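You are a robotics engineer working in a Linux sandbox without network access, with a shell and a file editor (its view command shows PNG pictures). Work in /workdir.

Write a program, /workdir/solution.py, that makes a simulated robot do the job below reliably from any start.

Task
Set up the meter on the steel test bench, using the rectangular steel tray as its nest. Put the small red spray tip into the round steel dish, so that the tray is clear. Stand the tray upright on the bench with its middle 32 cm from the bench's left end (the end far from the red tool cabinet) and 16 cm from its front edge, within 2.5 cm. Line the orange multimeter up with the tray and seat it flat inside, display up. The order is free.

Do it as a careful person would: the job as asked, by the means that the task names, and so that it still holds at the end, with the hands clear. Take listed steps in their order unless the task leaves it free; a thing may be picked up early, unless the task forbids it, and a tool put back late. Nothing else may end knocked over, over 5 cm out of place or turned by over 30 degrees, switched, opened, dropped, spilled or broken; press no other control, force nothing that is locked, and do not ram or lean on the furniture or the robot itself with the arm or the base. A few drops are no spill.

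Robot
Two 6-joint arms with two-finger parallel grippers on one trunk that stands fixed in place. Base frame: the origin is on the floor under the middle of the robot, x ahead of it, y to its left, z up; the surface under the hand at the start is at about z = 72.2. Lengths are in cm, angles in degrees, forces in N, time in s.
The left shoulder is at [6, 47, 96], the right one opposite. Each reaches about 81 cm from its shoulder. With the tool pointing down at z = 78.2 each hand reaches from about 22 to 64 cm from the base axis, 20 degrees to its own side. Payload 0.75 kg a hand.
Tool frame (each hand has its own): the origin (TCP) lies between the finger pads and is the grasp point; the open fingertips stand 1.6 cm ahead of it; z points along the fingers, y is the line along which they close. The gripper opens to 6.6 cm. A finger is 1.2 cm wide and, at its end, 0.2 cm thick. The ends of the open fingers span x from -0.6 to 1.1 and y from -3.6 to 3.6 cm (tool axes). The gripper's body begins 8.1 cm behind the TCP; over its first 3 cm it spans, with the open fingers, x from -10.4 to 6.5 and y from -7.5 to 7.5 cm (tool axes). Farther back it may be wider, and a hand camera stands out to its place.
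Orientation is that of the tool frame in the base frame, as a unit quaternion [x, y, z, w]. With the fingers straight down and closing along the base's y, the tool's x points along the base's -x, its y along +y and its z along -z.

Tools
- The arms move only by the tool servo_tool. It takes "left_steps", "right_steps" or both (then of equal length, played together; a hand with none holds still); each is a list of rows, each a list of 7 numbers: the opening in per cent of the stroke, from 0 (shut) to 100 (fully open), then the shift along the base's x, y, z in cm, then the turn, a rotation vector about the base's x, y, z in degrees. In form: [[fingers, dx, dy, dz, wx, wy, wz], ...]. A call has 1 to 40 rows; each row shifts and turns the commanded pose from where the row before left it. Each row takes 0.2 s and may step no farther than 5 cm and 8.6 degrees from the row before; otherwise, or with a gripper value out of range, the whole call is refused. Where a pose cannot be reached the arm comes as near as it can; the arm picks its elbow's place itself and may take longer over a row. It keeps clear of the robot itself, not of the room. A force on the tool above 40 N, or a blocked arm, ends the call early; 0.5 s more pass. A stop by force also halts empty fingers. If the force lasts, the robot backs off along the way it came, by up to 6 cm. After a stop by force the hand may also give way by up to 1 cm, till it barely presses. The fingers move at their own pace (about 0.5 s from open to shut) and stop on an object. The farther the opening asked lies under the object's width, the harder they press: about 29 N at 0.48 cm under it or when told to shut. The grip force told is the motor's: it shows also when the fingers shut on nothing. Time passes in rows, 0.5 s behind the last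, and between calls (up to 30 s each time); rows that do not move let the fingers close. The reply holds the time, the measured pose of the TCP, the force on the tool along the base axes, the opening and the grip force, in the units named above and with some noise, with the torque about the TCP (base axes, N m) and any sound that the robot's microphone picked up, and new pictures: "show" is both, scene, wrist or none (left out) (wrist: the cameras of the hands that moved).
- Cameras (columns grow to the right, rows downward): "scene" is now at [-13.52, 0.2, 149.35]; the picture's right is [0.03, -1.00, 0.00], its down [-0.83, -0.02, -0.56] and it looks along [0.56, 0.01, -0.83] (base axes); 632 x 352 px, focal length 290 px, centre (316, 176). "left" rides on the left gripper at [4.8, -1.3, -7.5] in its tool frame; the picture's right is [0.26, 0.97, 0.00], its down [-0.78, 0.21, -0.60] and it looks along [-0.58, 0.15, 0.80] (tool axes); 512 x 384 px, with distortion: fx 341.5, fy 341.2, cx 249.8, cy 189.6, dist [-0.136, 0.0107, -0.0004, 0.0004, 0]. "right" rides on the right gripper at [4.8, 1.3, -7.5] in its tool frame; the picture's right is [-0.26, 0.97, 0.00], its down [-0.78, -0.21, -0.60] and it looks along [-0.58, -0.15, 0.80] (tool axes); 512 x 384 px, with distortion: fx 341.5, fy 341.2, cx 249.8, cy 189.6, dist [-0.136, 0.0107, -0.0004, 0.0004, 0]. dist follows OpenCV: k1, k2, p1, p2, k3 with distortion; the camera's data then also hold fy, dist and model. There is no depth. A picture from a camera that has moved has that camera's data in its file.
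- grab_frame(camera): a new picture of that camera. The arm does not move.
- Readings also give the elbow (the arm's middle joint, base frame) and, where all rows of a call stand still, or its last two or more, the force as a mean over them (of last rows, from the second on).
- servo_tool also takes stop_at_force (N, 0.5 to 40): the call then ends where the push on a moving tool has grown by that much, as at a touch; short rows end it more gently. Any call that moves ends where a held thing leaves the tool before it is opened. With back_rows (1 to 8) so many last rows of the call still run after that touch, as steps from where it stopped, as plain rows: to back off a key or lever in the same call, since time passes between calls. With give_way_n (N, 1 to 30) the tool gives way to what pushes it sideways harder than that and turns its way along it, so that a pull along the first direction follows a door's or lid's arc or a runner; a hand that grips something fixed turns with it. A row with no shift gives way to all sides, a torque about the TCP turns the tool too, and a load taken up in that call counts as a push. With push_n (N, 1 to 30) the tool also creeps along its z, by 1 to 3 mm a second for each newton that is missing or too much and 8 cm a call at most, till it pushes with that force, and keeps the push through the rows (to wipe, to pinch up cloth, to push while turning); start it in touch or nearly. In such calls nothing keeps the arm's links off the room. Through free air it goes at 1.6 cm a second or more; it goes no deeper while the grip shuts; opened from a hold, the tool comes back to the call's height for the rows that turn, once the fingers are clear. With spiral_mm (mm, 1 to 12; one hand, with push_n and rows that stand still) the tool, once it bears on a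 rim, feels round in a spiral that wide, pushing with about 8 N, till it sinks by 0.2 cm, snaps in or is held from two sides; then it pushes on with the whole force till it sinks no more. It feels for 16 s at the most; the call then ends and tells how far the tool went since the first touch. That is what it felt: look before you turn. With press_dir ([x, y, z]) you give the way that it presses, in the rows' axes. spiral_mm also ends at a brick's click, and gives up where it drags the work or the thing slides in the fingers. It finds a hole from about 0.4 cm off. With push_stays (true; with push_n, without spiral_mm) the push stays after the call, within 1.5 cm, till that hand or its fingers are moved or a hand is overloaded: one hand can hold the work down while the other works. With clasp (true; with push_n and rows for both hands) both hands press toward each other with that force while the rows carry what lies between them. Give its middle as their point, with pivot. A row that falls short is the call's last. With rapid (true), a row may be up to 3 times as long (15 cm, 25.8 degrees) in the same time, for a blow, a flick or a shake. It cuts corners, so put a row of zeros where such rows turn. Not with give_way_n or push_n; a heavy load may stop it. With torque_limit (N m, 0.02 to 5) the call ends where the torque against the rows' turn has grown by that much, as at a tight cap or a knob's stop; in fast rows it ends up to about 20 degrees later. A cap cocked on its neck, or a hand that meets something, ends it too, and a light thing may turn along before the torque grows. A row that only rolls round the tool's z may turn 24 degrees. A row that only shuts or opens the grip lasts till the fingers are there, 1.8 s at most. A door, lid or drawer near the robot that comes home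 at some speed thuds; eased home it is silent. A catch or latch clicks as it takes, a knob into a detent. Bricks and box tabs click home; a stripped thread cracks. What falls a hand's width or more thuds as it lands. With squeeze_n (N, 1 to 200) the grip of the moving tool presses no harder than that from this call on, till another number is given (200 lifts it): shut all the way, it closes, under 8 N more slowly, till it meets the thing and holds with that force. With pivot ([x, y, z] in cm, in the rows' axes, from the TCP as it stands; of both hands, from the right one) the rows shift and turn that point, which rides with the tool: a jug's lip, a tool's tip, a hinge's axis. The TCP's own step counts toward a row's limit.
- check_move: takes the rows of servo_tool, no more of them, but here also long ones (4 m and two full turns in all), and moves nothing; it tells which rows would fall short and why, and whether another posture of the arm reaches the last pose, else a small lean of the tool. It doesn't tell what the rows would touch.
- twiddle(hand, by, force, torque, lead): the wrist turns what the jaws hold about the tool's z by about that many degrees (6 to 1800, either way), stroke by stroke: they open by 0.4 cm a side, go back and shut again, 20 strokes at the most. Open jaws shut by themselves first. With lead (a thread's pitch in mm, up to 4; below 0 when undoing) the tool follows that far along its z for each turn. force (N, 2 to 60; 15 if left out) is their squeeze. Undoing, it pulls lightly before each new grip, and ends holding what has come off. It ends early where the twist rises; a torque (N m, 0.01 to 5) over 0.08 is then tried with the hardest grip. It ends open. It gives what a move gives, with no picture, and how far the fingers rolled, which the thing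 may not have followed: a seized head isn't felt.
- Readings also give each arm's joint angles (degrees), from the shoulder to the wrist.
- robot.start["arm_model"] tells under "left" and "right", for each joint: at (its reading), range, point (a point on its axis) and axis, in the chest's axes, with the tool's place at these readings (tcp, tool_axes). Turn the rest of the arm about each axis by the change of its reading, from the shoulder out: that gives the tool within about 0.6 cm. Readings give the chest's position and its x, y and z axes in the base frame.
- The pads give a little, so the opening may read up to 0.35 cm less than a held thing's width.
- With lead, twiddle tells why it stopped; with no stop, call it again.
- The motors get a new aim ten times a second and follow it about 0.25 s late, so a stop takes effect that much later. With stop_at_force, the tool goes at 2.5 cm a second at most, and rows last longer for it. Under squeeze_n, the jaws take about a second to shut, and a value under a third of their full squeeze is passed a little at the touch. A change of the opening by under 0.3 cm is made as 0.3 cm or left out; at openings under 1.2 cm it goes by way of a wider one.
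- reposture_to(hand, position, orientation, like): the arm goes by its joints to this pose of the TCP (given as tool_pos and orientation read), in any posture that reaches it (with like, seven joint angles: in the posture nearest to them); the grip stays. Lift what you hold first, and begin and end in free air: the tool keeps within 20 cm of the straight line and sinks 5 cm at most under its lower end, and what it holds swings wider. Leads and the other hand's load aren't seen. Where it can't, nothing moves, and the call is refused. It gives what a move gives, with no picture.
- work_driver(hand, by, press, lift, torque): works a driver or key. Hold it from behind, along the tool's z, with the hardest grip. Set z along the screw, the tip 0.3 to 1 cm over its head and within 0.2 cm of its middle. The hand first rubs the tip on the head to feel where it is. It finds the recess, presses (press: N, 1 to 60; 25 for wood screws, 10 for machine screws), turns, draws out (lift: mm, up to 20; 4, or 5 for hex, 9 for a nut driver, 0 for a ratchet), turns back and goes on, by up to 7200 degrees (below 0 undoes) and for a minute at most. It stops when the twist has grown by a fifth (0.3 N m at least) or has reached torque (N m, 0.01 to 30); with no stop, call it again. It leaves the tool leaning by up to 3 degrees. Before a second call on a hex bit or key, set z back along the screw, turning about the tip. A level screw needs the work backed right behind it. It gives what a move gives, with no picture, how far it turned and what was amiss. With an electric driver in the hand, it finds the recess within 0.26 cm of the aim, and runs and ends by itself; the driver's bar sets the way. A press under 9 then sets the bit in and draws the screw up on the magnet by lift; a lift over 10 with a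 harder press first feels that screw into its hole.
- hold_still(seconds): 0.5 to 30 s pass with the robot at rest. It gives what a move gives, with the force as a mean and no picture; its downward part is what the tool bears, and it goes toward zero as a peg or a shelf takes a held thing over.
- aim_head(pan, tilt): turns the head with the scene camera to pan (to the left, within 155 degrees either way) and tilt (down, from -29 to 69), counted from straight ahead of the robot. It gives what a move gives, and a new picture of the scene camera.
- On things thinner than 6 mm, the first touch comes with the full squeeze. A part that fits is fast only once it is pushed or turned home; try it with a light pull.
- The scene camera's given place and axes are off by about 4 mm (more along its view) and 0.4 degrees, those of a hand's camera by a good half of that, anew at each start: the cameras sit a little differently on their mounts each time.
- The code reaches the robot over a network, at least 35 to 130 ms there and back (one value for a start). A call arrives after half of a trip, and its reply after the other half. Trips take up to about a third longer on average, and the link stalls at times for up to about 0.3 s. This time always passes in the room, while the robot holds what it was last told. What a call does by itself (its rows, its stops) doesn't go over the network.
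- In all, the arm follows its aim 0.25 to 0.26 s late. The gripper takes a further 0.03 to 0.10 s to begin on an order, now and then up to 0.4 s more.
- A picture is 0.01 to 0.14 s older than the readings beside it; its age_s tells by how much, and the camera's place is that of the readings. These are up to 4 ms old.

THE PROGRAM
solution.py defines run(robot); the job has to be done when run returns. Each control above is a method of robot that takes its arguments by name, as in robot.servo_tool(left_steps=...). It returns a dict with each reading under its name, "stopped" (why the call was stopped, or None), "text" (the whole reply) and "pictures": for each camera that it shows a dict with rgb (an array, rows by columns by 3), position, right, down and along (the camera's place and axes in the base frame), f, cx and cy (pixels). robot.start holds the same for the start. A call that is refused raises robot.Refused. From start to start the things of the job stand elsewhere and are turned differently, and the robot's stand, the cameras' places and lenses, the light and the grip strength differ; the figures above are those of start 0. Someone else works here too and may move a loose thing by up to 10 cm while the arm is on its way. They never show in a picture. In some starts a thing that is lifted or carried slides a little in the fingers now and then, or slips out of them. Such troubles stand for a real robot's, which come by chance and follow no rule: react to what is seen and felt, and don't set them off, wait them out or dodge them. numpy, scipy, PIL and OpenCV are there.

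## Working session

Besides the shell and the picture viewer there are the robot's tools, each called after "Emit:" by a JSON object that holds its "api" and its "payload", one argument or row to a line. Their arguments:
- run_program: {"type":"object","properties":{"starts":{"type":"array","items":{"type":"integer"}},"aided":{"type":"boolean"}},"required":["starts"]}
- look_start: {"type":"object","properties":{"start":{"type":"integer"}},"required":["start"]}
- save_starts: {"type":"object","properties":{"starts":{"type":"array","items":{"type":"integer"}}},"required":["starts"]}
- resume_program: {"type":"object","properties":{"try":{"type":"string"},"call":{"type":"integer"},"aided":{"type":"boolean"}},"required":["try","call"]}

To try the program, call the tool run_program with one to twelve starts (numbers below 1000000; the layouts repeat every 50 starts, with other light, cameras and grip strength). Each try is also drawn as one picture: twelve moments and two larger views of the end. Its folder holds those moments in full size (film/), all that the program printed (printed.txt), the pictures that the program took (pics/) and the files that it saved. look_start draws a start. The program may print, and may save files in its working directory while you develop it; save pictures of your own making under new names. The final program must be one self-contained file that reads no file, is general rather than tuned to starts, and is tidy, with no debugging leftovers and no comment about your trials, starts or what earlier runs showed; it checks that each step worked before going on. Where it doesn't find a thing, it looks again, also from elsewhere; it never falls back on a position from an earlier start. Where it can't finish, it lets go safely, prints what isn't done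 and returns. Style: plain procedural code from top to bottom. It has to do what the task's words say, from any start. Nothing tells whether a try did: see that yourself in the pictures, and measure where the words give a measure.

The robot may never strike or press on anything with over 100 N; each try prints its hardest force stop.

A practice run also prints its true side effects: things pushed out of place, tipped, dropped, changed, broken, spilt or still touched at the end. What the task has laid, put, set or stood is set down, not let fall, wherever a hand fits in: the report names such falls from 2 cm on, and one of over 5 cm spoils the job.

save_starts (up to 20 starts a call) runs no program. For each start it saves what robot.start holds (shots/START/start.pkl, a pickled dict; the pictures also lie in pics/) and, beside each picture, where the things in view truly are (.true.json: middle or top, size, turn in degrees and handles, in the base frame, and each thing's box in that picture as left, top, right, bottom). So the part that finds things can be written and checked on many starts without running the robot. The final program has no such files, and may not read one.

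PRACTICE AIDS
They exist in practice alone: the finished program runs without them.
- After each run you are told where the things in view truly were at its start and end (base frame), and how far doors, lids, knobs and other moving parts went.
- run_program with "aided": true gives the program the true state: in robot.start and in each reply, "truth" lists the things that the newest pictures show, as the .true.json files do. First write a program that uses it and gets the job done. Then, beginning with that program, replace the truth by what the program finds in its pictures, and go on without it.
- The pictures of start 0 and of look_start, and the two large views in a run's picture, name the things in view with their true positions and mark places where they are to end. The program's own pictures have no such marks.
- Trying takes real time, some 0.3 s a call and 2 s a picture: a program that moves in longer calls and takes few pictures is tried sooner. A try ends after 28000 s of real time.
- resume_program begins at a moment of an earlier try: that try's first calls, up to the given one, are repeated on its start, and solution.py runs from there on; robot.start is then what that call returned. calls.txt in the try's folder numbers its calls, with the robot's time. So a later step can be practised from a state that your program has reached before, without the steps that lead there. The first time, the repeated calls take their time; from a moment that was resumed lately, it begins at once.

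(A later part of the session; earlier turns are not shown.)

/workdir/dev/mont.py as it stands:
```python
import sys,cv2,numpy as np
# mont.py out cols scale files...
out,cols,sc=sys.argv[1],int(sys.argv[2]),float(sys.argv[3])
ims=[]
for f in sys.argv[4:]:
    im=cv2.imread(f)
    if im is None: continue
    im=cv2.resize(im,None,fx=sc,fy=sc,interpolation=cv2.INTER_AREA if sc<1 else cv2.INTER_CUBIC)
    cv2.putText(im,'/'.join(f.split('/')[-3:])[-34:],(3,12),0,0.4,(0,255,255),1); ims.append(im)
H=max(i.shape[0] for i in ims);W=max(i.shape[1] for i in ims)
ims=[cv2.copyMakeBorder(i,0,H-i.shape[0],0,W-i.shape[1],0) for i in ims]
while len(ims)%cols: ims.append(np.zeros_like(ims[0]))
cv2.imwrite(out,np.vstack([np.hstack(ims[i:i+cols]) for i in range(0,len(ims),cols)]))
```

View /workdir/runs/007_start25/film.png

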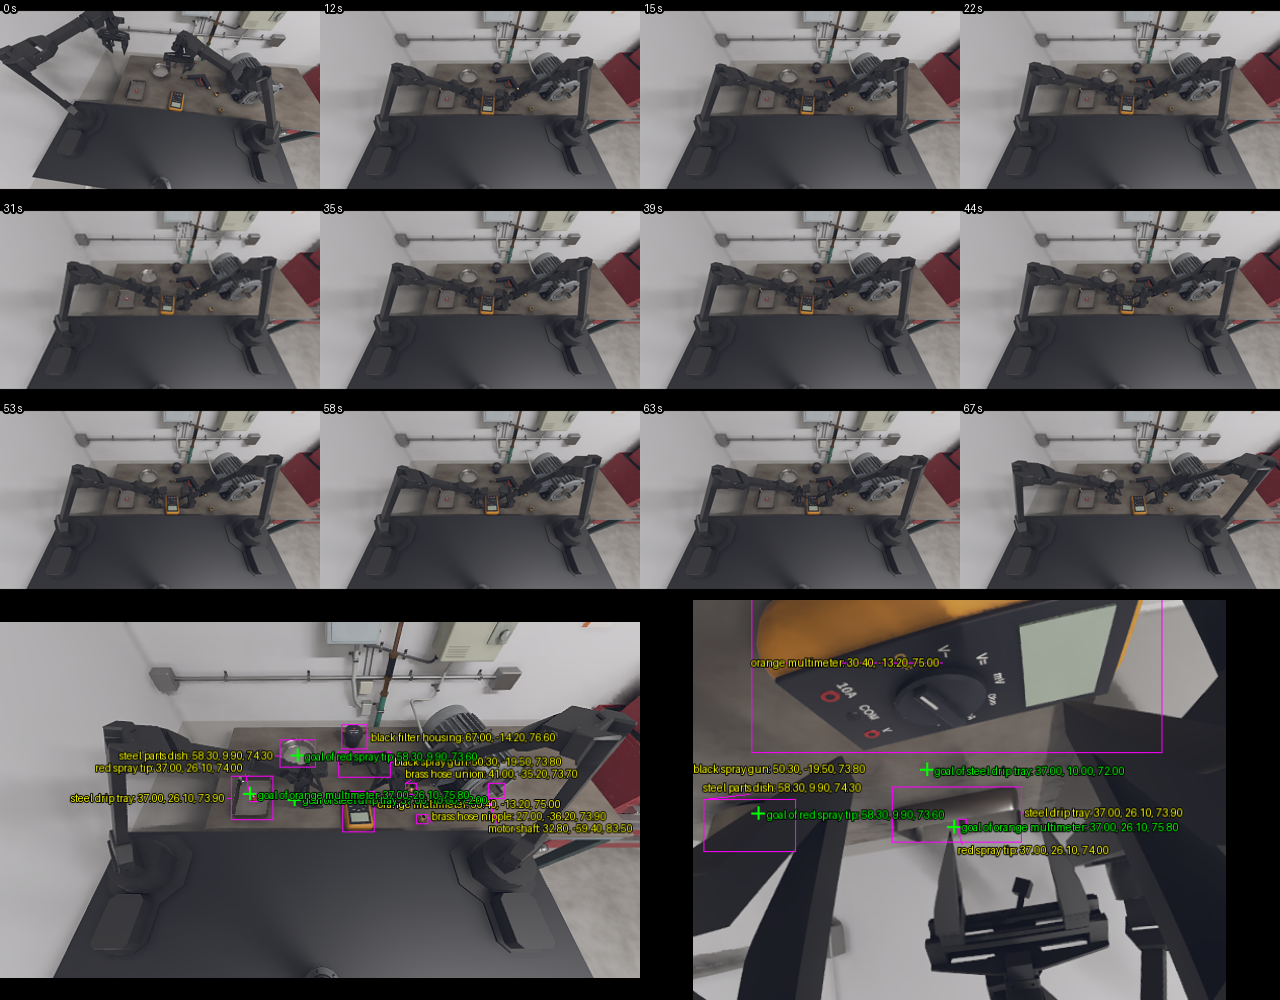

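```bash
cd /workdir; P=runs/007_start25/pics; python3 dev/mont.py viz/a.png 3 1 $P/009_left.png $P/011_left.png $P/014_left.png $P/009_right.png $P/011_right.png $P/014_right.png $P/039_left.png $P/041_left.png $P/041_right.png
```

```text
(no output)
```

View /workdir/viz/a.png

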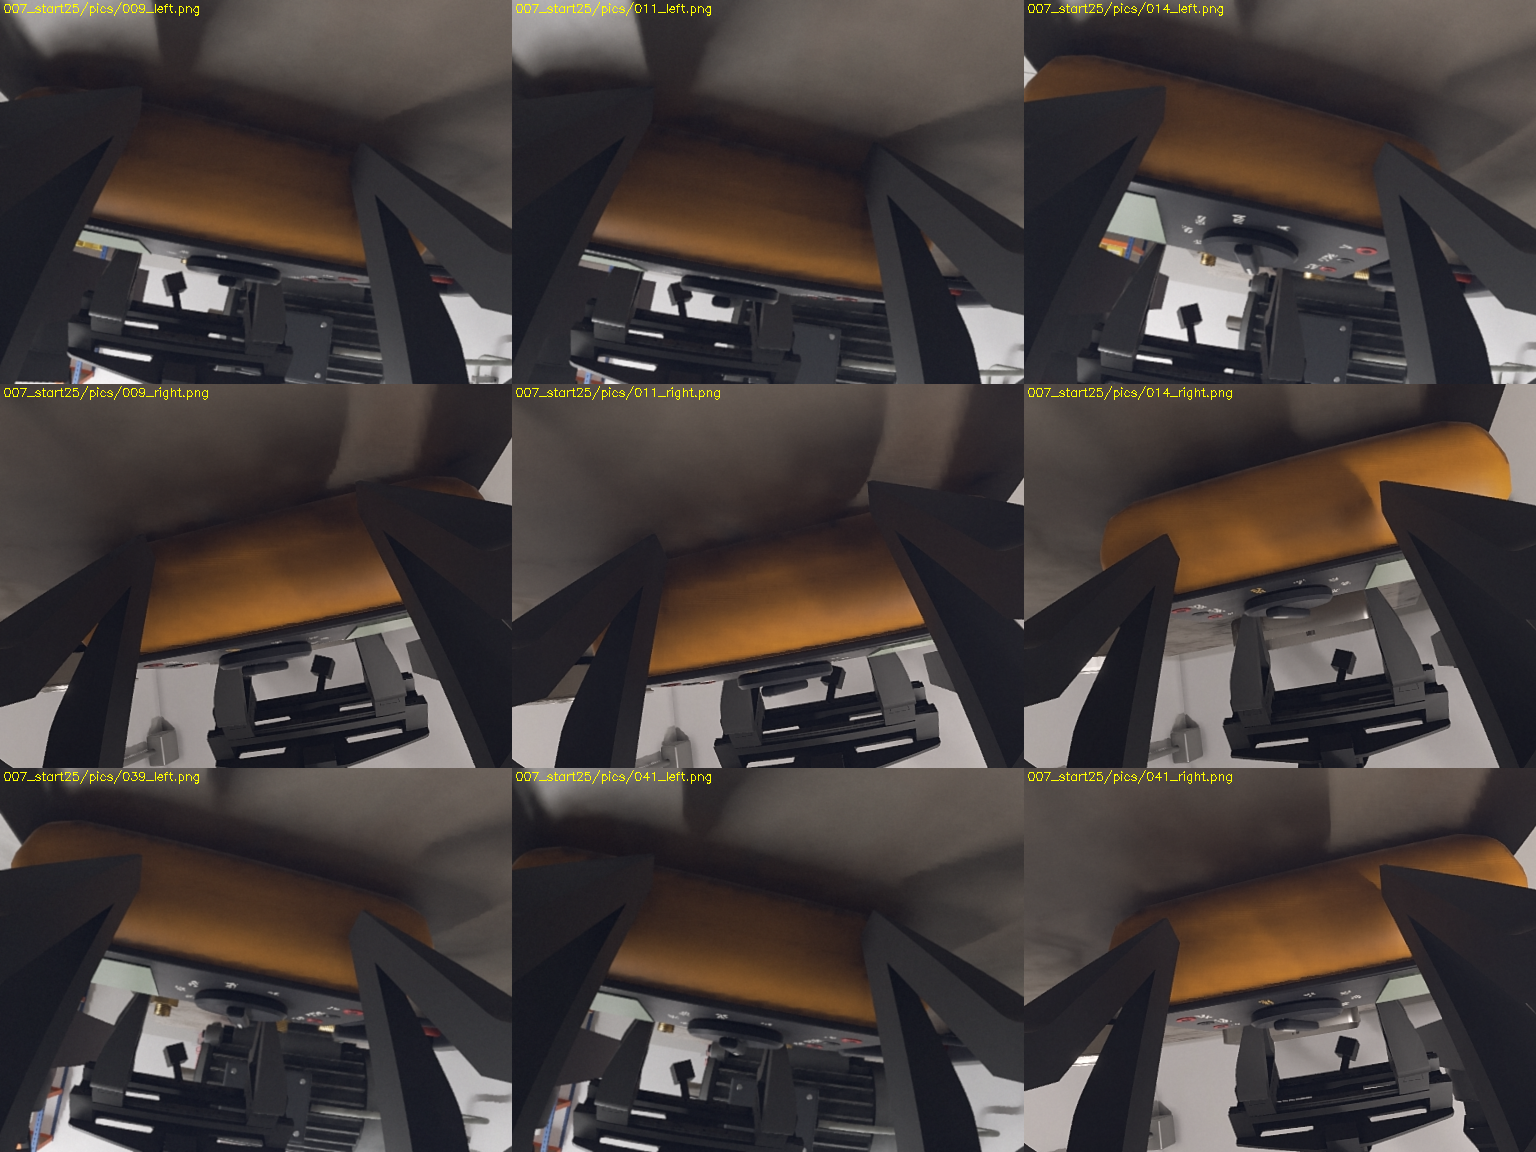

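```bash
cd /workdir; ls; ls dev runs; cat dev/see.py
```

```text
dev
pics
runs
shots
solution.py
start0
viz
dev:
act.py
ba.pkl
ba.py
ba2.py
cal.pkl
camerr.py
devhead.py
ex1.py
ex2.py
ex3.py
ex4.py
fitj.py
fitj2.py
fitj3.py
fitk.py
kin.py
list.py
mont.py
see.py
t1.py
t2.py

runs:
003_start1
004_start1
005_start1
005_start16
006_start10
006_start24
006_start7
007_start25
import cv2
import numpy as np
from scipy.spatial.transform import Rotation as Rot

BENCH_Z = 72.2
METER = np.array([4.9, 8.0, 4.4])        # half width, half length, height of the holster
METER_ROUND = 1.9
PLATE = np.array([3.8, 6.83, 4.65])      # half width, half length, height of the face
DISPLAY = np.array([3.05, 2.5, 5.97])    # half width, from, to


def unit(v):
    return v / (np.linalg.norm(v, axis=-1, keepdims=True) + 1e-12)


def project(pic, points):
    q = (points - pic["position"]) @ np.array([pic["right"], pic["down"], pic["along"]]).T
    depth = np.maximum(q[..., 2], 0.5)
    x, y = q[..., 0] / depth, q[..., 1] / depth
    if "dist" in pic:
        k1, k2, p1, p2 = pic["dist"][:4]
        r = np.minimum(x * x + y * y, 2.0)
        s = 1 + k1 * r + k2 * r * r
        x, y = x * s + 2 * p1 * x * y + p2 * (r + 2 * x * x), y * s + p1 * (r + 2 * y * y) + 2 * p2 * x * y
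    return np.stack([pic["cx"] + pic["f"] * x, pic["cy"] + pic.get("fy", pic["f"]) * y], -1)


def rays(pic, pixels):
    lens = np.array([[pic["f"], 0, pic["cx"]], [0, pic.get("fy", pic["f"]), pic["cy"]], [0, 0, 1]])
    flat = cv2.undistortPoints(np.array(pixels, float).reshape(-1, 1, 2), lens,
                               np.array(pic.get("dist", np.zeros(5)), float)).reshape(-1, 2)
    return np.c_[flat, np.ones(len(flat))] @ np.array([pic["right"], pic["down"], pic["along"]])


def on_plane(pic, pixels, z):
    d = rays(pic, pixels)
    return pic["position"] + d * ((z - pic["position"][2]) / np.minimum(d[:, 2:], -1e-3))


def sample(image, pixels):
    """Bilinear values of an image at any array of pixels."""
    flat = pixels.reshape(-1, 2).astype(np.float32)
    n = len(flat)
    flat = np.vstack([flat, np.zeros((-n % 512, 2), np.float32)]).reshape(-1, 512, 2)
    out = cv2.remap(image, flat, None, cv2.INTER_LINEAR, borderMode=cv2.BORDER_CONSTANT, borderValue=0)
    return out.reshape((-1,) + image.shape[2:])[:n].reshape(pixels.shape[:-1] + image.shape[2:])


def blur(image, sigma):
    return cv2.GaussianBlur(image.astype(np.float32), (0, 0), sigma)


def place(points, pose, pivot=None):
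    """Model points at poses [x, y, z, heading, tilt x, tilt y]; the tilt turns about pivot."""
    pose = np.asarray(pose, float)
    many = pose.reshape(-1, 6)
    zero = np.zeros(len(many))
    heading = Rot.from_rotvec(np.c_[zero, zero, many[:, 3]], degrees=True).as_matrix()
    tilt = Rot.from_rotvec(np.c_[many[:, 4:6], zero], degrees=True).as_matrix()
    about = many[:, None, :3] if pivot is None else pivot
    out = (points @ heading.transpose(0, 2, 1) + many[:, None, :3] - about) @ tilt.transpose(0, 2, 1) + about
    return out.reshape(pose.shape[:-1] + points.shape)


def search(score, guess, spread, rounds=9, count=900):
    """Cross-entropy search for the pose with the best score."""
    rng = np.random.default_rng(0)
    poses = guess + rng.normal(size=(3 * count, 6)) * spread
    for k in range(rounds):
        value = score(poses) - 0.006 * (((poses - guess) / spread) ** 2).sum(1)
        order = np.argsort(-value)[:40]
        best = poses[order]
        step = (best[rng.integers(0, 40, count)] - best[rng.integers(0, 40, count)]) * 0.5
        poses = np.vstack([best, best[rng.integers(0, 20, count)] + step + rng.normal(size=(count, 6)) * spread * 0.1 * 0.7 ** k])
    return best[0], score(best[:1])[0]


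def outline(half_x, y0, y1, z, spacing):
    """Points along a rectangle and their outward normals."""
    points, normals = [], []
    corners = np.array([[-half_x, y0, z], [half_x, y0, z], [half_x, y1, z], [-half_x, y1, z]])
    for k, normal in enumerate([[0, -1, 0], [1, 0, 0], [0, 1, 0], [-1, 0, 0]]):
        a, b = corners[k], corners[(k + 1) % 4]
        n = max(2, int(np.linalg.norm(b - a) / spacing))
        points.append(a + (b - a) * ((np.arange(n) + 1) / (n + 1))[:, None])
        normals.append(np.tile(normal, (n, 1)))
    return np.vstack(points), np.vstack(normals).astype(float)


def fit_edges(pic, points, normals, respond, pose, guess, spread, pivot, reaches):
    """Draws a model's edges onto those of the picture. Gives the pose and which points found their edge."""
    pose = np.array(pose, float)
    tangents = np.cross([0, 0, 1.0], normals)
    for reach in reaches:
        at = project(pic, place(points, pose, pivot))
        along = unit(project(pic, place(points + 0.02 * tangents, pose, pivot)) - at)
        across = along[:, ::-1] * [1, -1]
        across *= np.sign(((project(pic, place(points + 0.02 * normals, pose, pivot)) - at) * across).sum(1))[:, None]
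        offsets = np.arange(-reach - 1, reach + 1.01, 0.25)
        pixels = at[:, None] + offsets[:, None] * across[:, None]
        strength = respond(pixels)
        free = sample(pic["free"], pixels).min(1) > 0.99
        peak = (strength * np.exp(-0.5 * (offsets / (1.2 * reach)) ** 2)).argmax(1)
        top = strength[np.arange(len(peak)), peak]
        near = np.clip(strength - 0.6 * top[:, None], 0, None) * (np.abs(offsets - offsets[peak, None]) < 1.6)
        shift = (near * offsets).sum(1) / (near.sum(1) + 1e-9)
        found = free & (top > 1)
        target = at + shift[:, None] * across
        for _ in range(4):
            trial = project(pic, place(points, pose + np.vstack([np.zeros(6), 0.01 * np.eye(6)]), pivot))
            miss = ((trial - target) * across).sum(-1)
            slope = (miss[1:] - miss[0]).T / 0.01
            weight = found * np.minimum(top / 3, 1) / (1 + (miss[0] / max(0.3 * reach, 0.5)) ** 2) ** 2
            normal = slope.T @ (slope * weight[:, None]) + np.diag(1 / spread ** 2)
            pose -= np.linalg.solve(normal, slope.T @ (weight * miss[0]) + (pose - guess) / spread ** 2)
    return pose, free, found & (np.abs(miss[0]) < 1.0)


def orangeness(rgb):
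    r, g, b = blur(rgb, 0.6).transpose(2, 0, 1)
    vivid = np.clip(((r - b) / (r + g + b + 25) - 0.17) / 0.12, 0, 1)
    hue = (g - b) / np.maximum(r - b, 1)
    return vivid * np.clip((hue - 0.2) / 0.15, 0, 1) * np.clip((0.95 - hue) / 0.15, 0, 1)


def fit_meter(pic, guess, spread, pivot=None):
    """The meter's pose near a guess, and the share of its edges that were found."""
    guess, spread = np.array(guess, float), np.array(spread, float)
    scale = pic["f"] / np.linalg.norm(guess[:3] - pic["position"])
    orange = blur(orangeness(pic["rgb"]), max(0.5, 0.25 * scale))
    light = blur(np.log(pic["rgb"][..., 1] + 10.0), max(0.5, 0.25 * scale))
    toward = unit(pic["position"] - guess[:3]) @ Rot.from_euler("z", guess[3], degrees=True).as_matrix()
    ring, out = outline(METER[0] - 0.3, -METER[1] + 0.3, METER[1] - 0.3, 3.4, 1.6)
    ring = ring[out @ toward > -0.35]
    face = np.array([[x, y, PLATE[2]] for x in (-3.1, -1, 1, 3.1) for y in (-6.1, -3.5, -1, 1.7)])
    glass = np.array([[x, y, PLATE[2]] for x in (-2.4, -0.8, 0.8, 2.4) for y in (3.1, 4.2, 5.3)])
    around, out = outline(METER[0] + 1.0, -METER[1] - 1.0, METER[1] + 1.0, 2.2, 2.5)
    around[:, 2] -= 2.0 * np.clip(out @ toward, 0, 1)
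    parts = np.cumsum([len(ring), len(face), len(glass)])
    probes = np.vstack([ring, face, glass, around])
    layers = np.dstack([orange * pic["free"], light * pic["free"], pic["free"]])

    def score(poses):
        r, f, g, a = np.split(sample(layers, project(pic, place(probes, poses, pivot))), parts, axis=1)
        seen = g[..., 2].sum(1) + 0.01
        gap = g[..., 1].sum(1) / seen - f[..., 1].sum(1) / (f[..., 2].sum(1) + 0.01)
        gap = np.clip(gap, -1, 1.3) * np.minimum(seen / 6, 1) * np.minimum(f[..., 2].sum(1) / 6, 1)
        return (r[..., 0].sum(1) / (0.7 * r[..., 2].sum(1) + 0.3 * len(ring)) + 0.5 * gap
                - f[..., 0].mean(1) - g[..., 0].mean(1) - a[..., 0].mean(1))

    pose, _ = search(score, guess, spread)
    toward = unit(pic["position"] - pose[:3]) @ Rot.from_euler("z", pose[3], degrees=True).as_matrix()
    plate, plate_out = outline(PLATE[0], -PLATE[1], PLATE[1], PLATE[2], 0.5)
    plate[plate_out @ toward > 0, 2] -= 0.2
    glass, glass_out = outline(*DISPLAY, PLATE[2] + 0.02, 0.4)
    red = blur(pic["rgb"][..., 0], 0.6)
    green = blur(pic["rgb"][..., 1], 0.6)

    def respond(pixels):
        profile = np.vstack([sample(red, pixels[:len(plate)]), -sample(green, pixels[len(plate):])])
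        return np.gradient(profile, 0.25, axis=1) / 4

    reach = max(2.0, 0.6 * scale)
    pose, free, good = fit_edges(pic, np.vstack([plate, glass]), np.vstack([plate_out, glass_out]), respond,
                                 pose, guess, spread, pivot, [reach, max(1.5, reach / 2), max(1.5, reach / 4), 1.5])
    return pose, good.sum() / max(free.sum(), 0.5 * len(free))
```

```bash
cd /workdir; cat dev/act.py; cat dev/devhead.py; cat dev/ex4.py
```

```text
HANDS = ("left", "right")
UP = np.array([0.0, 0.0, 1.0])
JOINTS = [0, 1, 3, 4, 5, 6]
FRICTION = np.radians([0.1, 0.8, 0.38, 0.0, 0.15, 0.0])
ERROR_SPREAD = np.r_[1.0, 0.7, 0.7, 2.2, 2.2, 2.5, [0.2] * 3, [0.35] * 3, [0.7] * 3]


def spin(vector):
    return cv2.Rodrigues(np.array(vector, float))[0]


def spin_of(matrix):
    return Rot.from_matrix(matrix).as_rotvec()


def heading(degrees):
    return np.array([np.cos(np.radians(degrees)), np.sin(np.radians(degrees)), 0.0])


def aim(toward, lean, roll=0.0):
    """Tool axes with the fingers leaning from straight down toward a heading."""
    n, lean = heading(toward), np.radians(lean)
    z = n * np.sin(lean) - UP * np.cos(lean)
    x = -n * np.cos(lean) - UP * np.sin(lean)
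    return np.c_[x, np.cross(z, x), z] @ spin(UP * np.radians(roll))


def new_arm(start, hand):
    model = start["arm_model"][hand]
    chest, axes = np.array(start["chest position"]), np.array(start["chest axes"])
    return {"at": np.radians(model["at"])[JOINTS], "range": np.radians(model["range"])[JOINTS],
            "points": chest + np.array(model["point"])[JOINTS] @ axes,
            "axes": unit(np.array(model["axis"])[JOINTS] @ axes),
            "tcp": chest + np.array(model["tcp"]) @ axes,
            "tool": Rot.from_matrix((np.array(model["tool_axes"]) @ axes).T).as_matrix(),
            "command": (np.array(start[hand + "_tool_pos"]), Rot.from_quat(start[hand + "_orientation"]).as_matrix()),
            "error": np.zeros(15), "doubt": np.diag(ERROR_SPREAD ** 2),
            "slack": np.zeros(6), "bias": np.zeros(6), "grip": 100.0}


def forward(arm, q):
    """Tool place, tool axes, Jacobian and joint places at these joint angles."""
    turn, shift, axes, points = np.eye(3), np.zeros(3), [], []
    for axis, point, angle in zip(arm["axes"], arm["points"], q - arm["at"]):
        axes.append(turn @ axis)
        points.append(turn @ point + shift)
        step = spin(axes[-1] * angle)
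        turn, shift = step @ turn, step @ (shift - points[-1]) + points[-1]
    p, axes, points = turn @ arm["tcp"] + shift, np.array(axes), np.array(points)
    return p, turn @ arm["tool"], np.vstack([np.cross(axes, p - points).T, axes.T]), points


def inverse(arm, p, tool, q):
    """Joint angles near q for a pose, and how far they miss it."""
    scale = np.r_[1, 1, 1, 20, 20, 20]
    for _ in range(40):
        at, axes, jac, _ = forward(arm, q)
        miss = np.r_[p - at, spin_of(tool @ axes.T)] * scale
        if np.linalg.norm(miss) < 0.005:
            break
        jac = jac * scale[:, None]
        step = np.linalg.solve(jac.T @ jac + 0.5 * np.eye(6), jac.T @ miss)
        q = np.clip(q + step * min(1, 0.3 / np.abs(step).max()), *arm["range"].T)
    return q, np.linalg.norm(miss)


def error_map(arm, q):
    """How the unknown offsets of an arm shift and turn its camera's idea of the tool (cm, degrees)."""
    _, tool, jac, _ = forward(arm, q)
    m = np.zeros((6, 15))
    m[:, :6] = jac * np.r_[[np.pi / 180] * 3, 1, 1, 1][:, None]
    m[:3, 6:9], m[3:, 9:12], m[:3, 12:] = tool, tool, np.eye(3)
    return m


def tool_error(arm, q):
    e = error_map(arm, q) @ (arm["error"] * np.r_[[1] * 6, [0] * 6, [1] * 3])
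    return e[:3], spin(np.radians(e[3:]))


def take(job, reply):
    """Notes a reply's readings, corrected by what is known of each arm's offsets."""
    job["reply"] = reply
    for hand in HANDS:
        arm = job[hand]
        arm["read"] = (np.array(reply[hand + "_tool_pos"]), Rot.from_quat(reply[hand + "_orientation"]).as_matrix())
        arm["q"] = np.radians(reply[hand + "_joint angles"])[JOINTS]
        shift, turn = tool_error(arm, arm["q"])
        arm["p"], arm["R"] = arm["read"][0] + shift, turn @ arm["read"][1]
        arm["width"] = reply[hand + "_gripper_width"]
        arm["force"] = np.array(reply[hand + "_force"])
    LOG.append(dict(reply=reply, arms={h: {k: copy.deepcopy(job[h][k]) for k in ("command", "error", "p", "R", "q", "slack", "bias")} for h in HANDS}))  # DEV


def between(a, b, t):
    return a[0] + t * (b[0] - a[0]), spin(t * spin_of(b[1] @ a[1].T)) @ a[1]


def row_count(a, b, step):
    return int(max(1, np.ceil(np.linalg.norm(b[0] - a[0]) / step),
                   np.ceil(np.degrees(np.linalg.norm(spin_of(b[1] @ a[1].T))) / min(6.5, 3 * step))))


def play(job, commands, show="none", rest=1, **options):
    """Sends lists of commanded poses, one list a hand."""
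    rows = {hand: [] for hand in commands}
    for poses in zip(*commands.values()):
        last = {hand: job[hand]["command"] for hand in commands}
        n = 1
        for hand, pose in zip(commands, poses):
            n = max(n, int(np.ceil(np.linalg.norm(pose[0] - last[hand][0]) / 4.8)),
                    int(np.ceil(np.degrees(np.linalg.norm(spin_of(pose[1] @ last[hand][1].T))) / 8.4)))
        for hand, pose in zip(commands, poses):
            row = np.r_[pose[0] - last[hand][0], np.degrees(spin_of(pose[1] @ last[hand][1].T))] / n
            rows[hand] += [[job[hand]["grip"], *row.tolist()]] * n
            job[hand]["command"] = pose
    for hand in rows:
        rows[hand] += [[job[hand]["grip"], 0, 0, 0, 0, 0, 0]] * rest
    total = len(rows[hand])
    for first in range(0, total, 40):
        reply = job["robot"].servo_tool(show=show if first + 40 >= total else "none", **options,
                                        **{hand + "_steps": r[first:first + 40] for hand, r in rows.items()})
        take(job, reply)
        if reply["stopped"]:
            print("STOP", reply["stopped"])
            for hand in commands:
                job[hand]["command"] = job[hand]["read"]
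            return False
    return True


def move(job, ways, step=3.5, show="none", rest=1, learn=True, **options):
    """Takes each hand through its list of poses, leading the joints by their friction."""
    starts = {hand: [(job[hand]["p"], job[hand]["R"])] + way[:-1] for hand, way in ways.items()}
    legs = len(next(iter(ways.values())))
    counts = [max(row_count(starts[hand][k], ways[hand][k], step) for hand in ways) for k in range(legs)]
    commands = {}
    for hand, way in ways.items():
        arm, commands[hand] = job[hand], []
        q = arm["q"]
        for a, b, n in zip(starts[hand], way, counts):
            for k in range(n):
                p, tool = between(a, b, (k + 1) / n)
                before = q
                for _ in range(2):
                    shift, turn = tool_error(arm, q)
                    q, _ = inverse(arm, p - shift, turn.T @ tool, q)
                arm["slack"] = np.clip(arm["slack"] + (q - before) / np.radians(0.2), -1, 1)
                lead = forward(arm, q)[2] @ (FRICTION * arm["slack"] + arm.get("load", 0)) + arm["bias"]
                commands[hand].append((p - shift + lead[:3], spin(lead[3:]) @ turn.T @ tool))
    done = play(job, commands, show, rest, **options)
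    for hand, way in ways.items():
        arm = job[hand]
        arm["goal"] = way[-1]
        arm["miss"] = np.r_[way[-1][0] - arm["p"], spin_of(way[-1][1] @ arm["R"].T)]
        if done and learn:
            arm["bias"] = np.clip(arm["bias"] + 0.8 * arm["miss"], -np.r_[1.5, 1.5, 2.5, [0.07] * 3], np.r_[1.5, 1.5, 2.5, [0.07] * 3])
    return done


def settle(job, hands, within=0.15, tries=3):
    for _ in range(tries):
        off = [hand for hand in hands if np.linalg.norm(job[hand]["miss"][:3]) > within]
        if off:
            move(job, {hand: [job[hand]["goal"]] for hand in off})


def finger_mask(pic, arm):
    """1 where the hand's own fingers leave the picture free."""
    free = np.ones(pic["rgb"].shape[:2], np.float32)
    section = np.array([[-0.55, 0, 2.0], [1.0, 0, 1.9], [1.0, 0.4, 1.9], [-0.55, 0.4, 2.0],
                        [-1.9, 0, -3.8], [3.3, 0, -3.8], [3.3, 2.6, -3.8], [-1.9, 2.6, -3.8]])
    rays_ = np.array([a + t * (b - a) for a, b in zip(section[:4], section[4:]) for t in np.linspace(0, 1.3, 9)])
    for side in (-1, 1):
        points = (rays_ + [0, arm["width"] / 2 - 0.12, 0]) * [1, side, 1]
        hull = cv2.convexHull(project(pic, arm["read"][0] + points @ arm["read"][1].T).astype(np.int32))
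        cv2.fillConvexPoly(free, hull, 0)
    return free


def hand_picture(job, hand, pic):
    """A hand camera's picture with its place corrected by the arm's known offsets."""
    arm = job[hand]
    e = error_map(arm, arm["q"]) @ arm["error"]
    turn, tcp = spin(np.radians(e[3:])), arm["read"][0]
    fixed = dict(pic, free=finger_mask(pic, arm), position=tcp + e[:3] + turn @ (pic["position"] - tcp), pivot=tcp + e[:3])
    fixed.update({name: turn @ pic[name] for name in ("right", "down", "along")})
    return fixed


def calibrate(job, hand, pic, seen, known, doubt=(0.12, 0.12, 0.1, 0.3, 0.3, 0.4)):
    """Updates an arm's offsets from where its camera saw a thing whose place is known."""
    arm = job[hand]
    turn = spin(UP * np.radians(known[3] - seen[3]))
    miss = np.r_[known[:3] + turn @ (pic["pivot"] - seen[:3]) - pic["pivot"],
                 np.degrees(spin_of(turn @ spin(np.radians([seen[4], seen[5], 0])).T))]
    m = error_map(arm, arm["q"])
    gain = arm["doubt"] @ m.T @ np.linalg.inv(m @ arm["doubt"] @ m.T + np.diag(np.square(doubt)))
    arm["error"] = arm["error"] + gain @ miss
    arm["doubt"] = (np.eye(15) - gain @ m) @ arm["doubt"]
    take(job, job["reply"])
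    return miss
import copy, pickle  # DEV
LOG = []  # DEV
np.set_printoptions(precision=2, suppress=True, linewidth=220)  # DEV

def truth(job,name='orange multimeter'):
    for e in LOG[::-1]:
        for t in e['reply'].get('truth',[]):
            if t['name']==name: return t
def tpose(job,name='orange multimeter'):
    t=truth(job,name); return np.array([*t['centre'][:2],BENCH_Z,t['yaw'],0,0])
TIP=np.array([-0.35,0,1.7])
def clasp_pose(m,hand,lean,z,gap,along=0.0):
    yaw=m[3]
    n=heading(yaw); want=-1 if hand=='left' else 1
    if n[1]*want<0: yaw+=180; n=-n
    R=aim(yaw,lean)
    return (m[:3]-n*(METER[0]+gap)+UP*z+along*heading(m[3]+90)-R@TIP,R)
def status(job,tag):
    t=truth(job)
    print(tag,'meter',t['centre'],t['yaw'],t['tilt'],'t',job['reply']['time'])
    for h in HANDS:
        a=job[h]; qc,_=inverse(arm=a,p=a['command'][0],tool=a['command'][1],q=a['q'])
        print('    ',h,'tip',a['p']+a['R']@TIP,'cmd-read',a['command'][0]-a['read'][0],'dq',np.degrees(qc-a['q']),'F',a['force'])
def look(job,h):
    pic=hand_picture(job,h,job['reply']['pictures'][h]); g=tpose(job)
    v,q=fit_meter(pic,g,[1.2,1.2,.8,3,2.5,2.5],pic['pivot'])
    print('look',h,'q',round(q,2),calibrate(job,h,pic,v,g) if q>.55 else None)
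def run(robot):
    job={'robot':robot}
    for h in HANDS: job[h]=new_arm(robot.start,h)
    take(job,robot.start)
    try: test(job)
    finally: pickle.dump(LOG,open('log.pkl','wb'))
def test(job):
    robot=job['robot']
    take(job,robot.aim_head(pan=0,tilt=57))
    for zc in (2.2,3.0,3.7):
        m=tpose(job)
        for lean,z,gap in ((20,16,7),(38,9,6)):
            move(job,{h:[clasp_pose(m,h,lean,z,gap)] for h in HANDS},show='wrist')
            for h in HANDS: look(job,h)
        m=tpose(job)
        move(job,{h:[clasp_pose(m,h,38,zc+1.5,1.5)] for h in HANDS}); print([job[h]['miss'] for h in HANDS])
        move(job,{h:[clasp_pose(m,h,38,zc,1.0)] for h in HANDS},step=1); print([job[h]['miss'] for h in HANDS])
        settle(job,HANDS); print([job[h]['miss'] for h in HANDS])
        for gap in (0.3,-0.4,-1.0,-1.6):
            move(job,{h:[clasp_pose(m,h,38,zc,gap)] for h in HANDS},step=1,learn=False,show='both' if gap in(-0.4,-1.6) else 'scene'); status(job,f'zc {zc} gap {gap}')
        for dz in (1,2,4,2,0):
            move(job,{h:[clasp_pose(m,h,38,zc+dz,-1.6)] for h in HANDS},step=1,learn=False,show='both' if dz==4 else 'scene'); status(job,f'lift {dz}')
        m=tpose(job)
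        move(job,{h:[clasp_pose(m,h,38,zc,2),clasp_pose(m,h,38,zc+6,3)] for h in HANDS},step=1.5,learn=False,show='scene'); status(job,'open')
```

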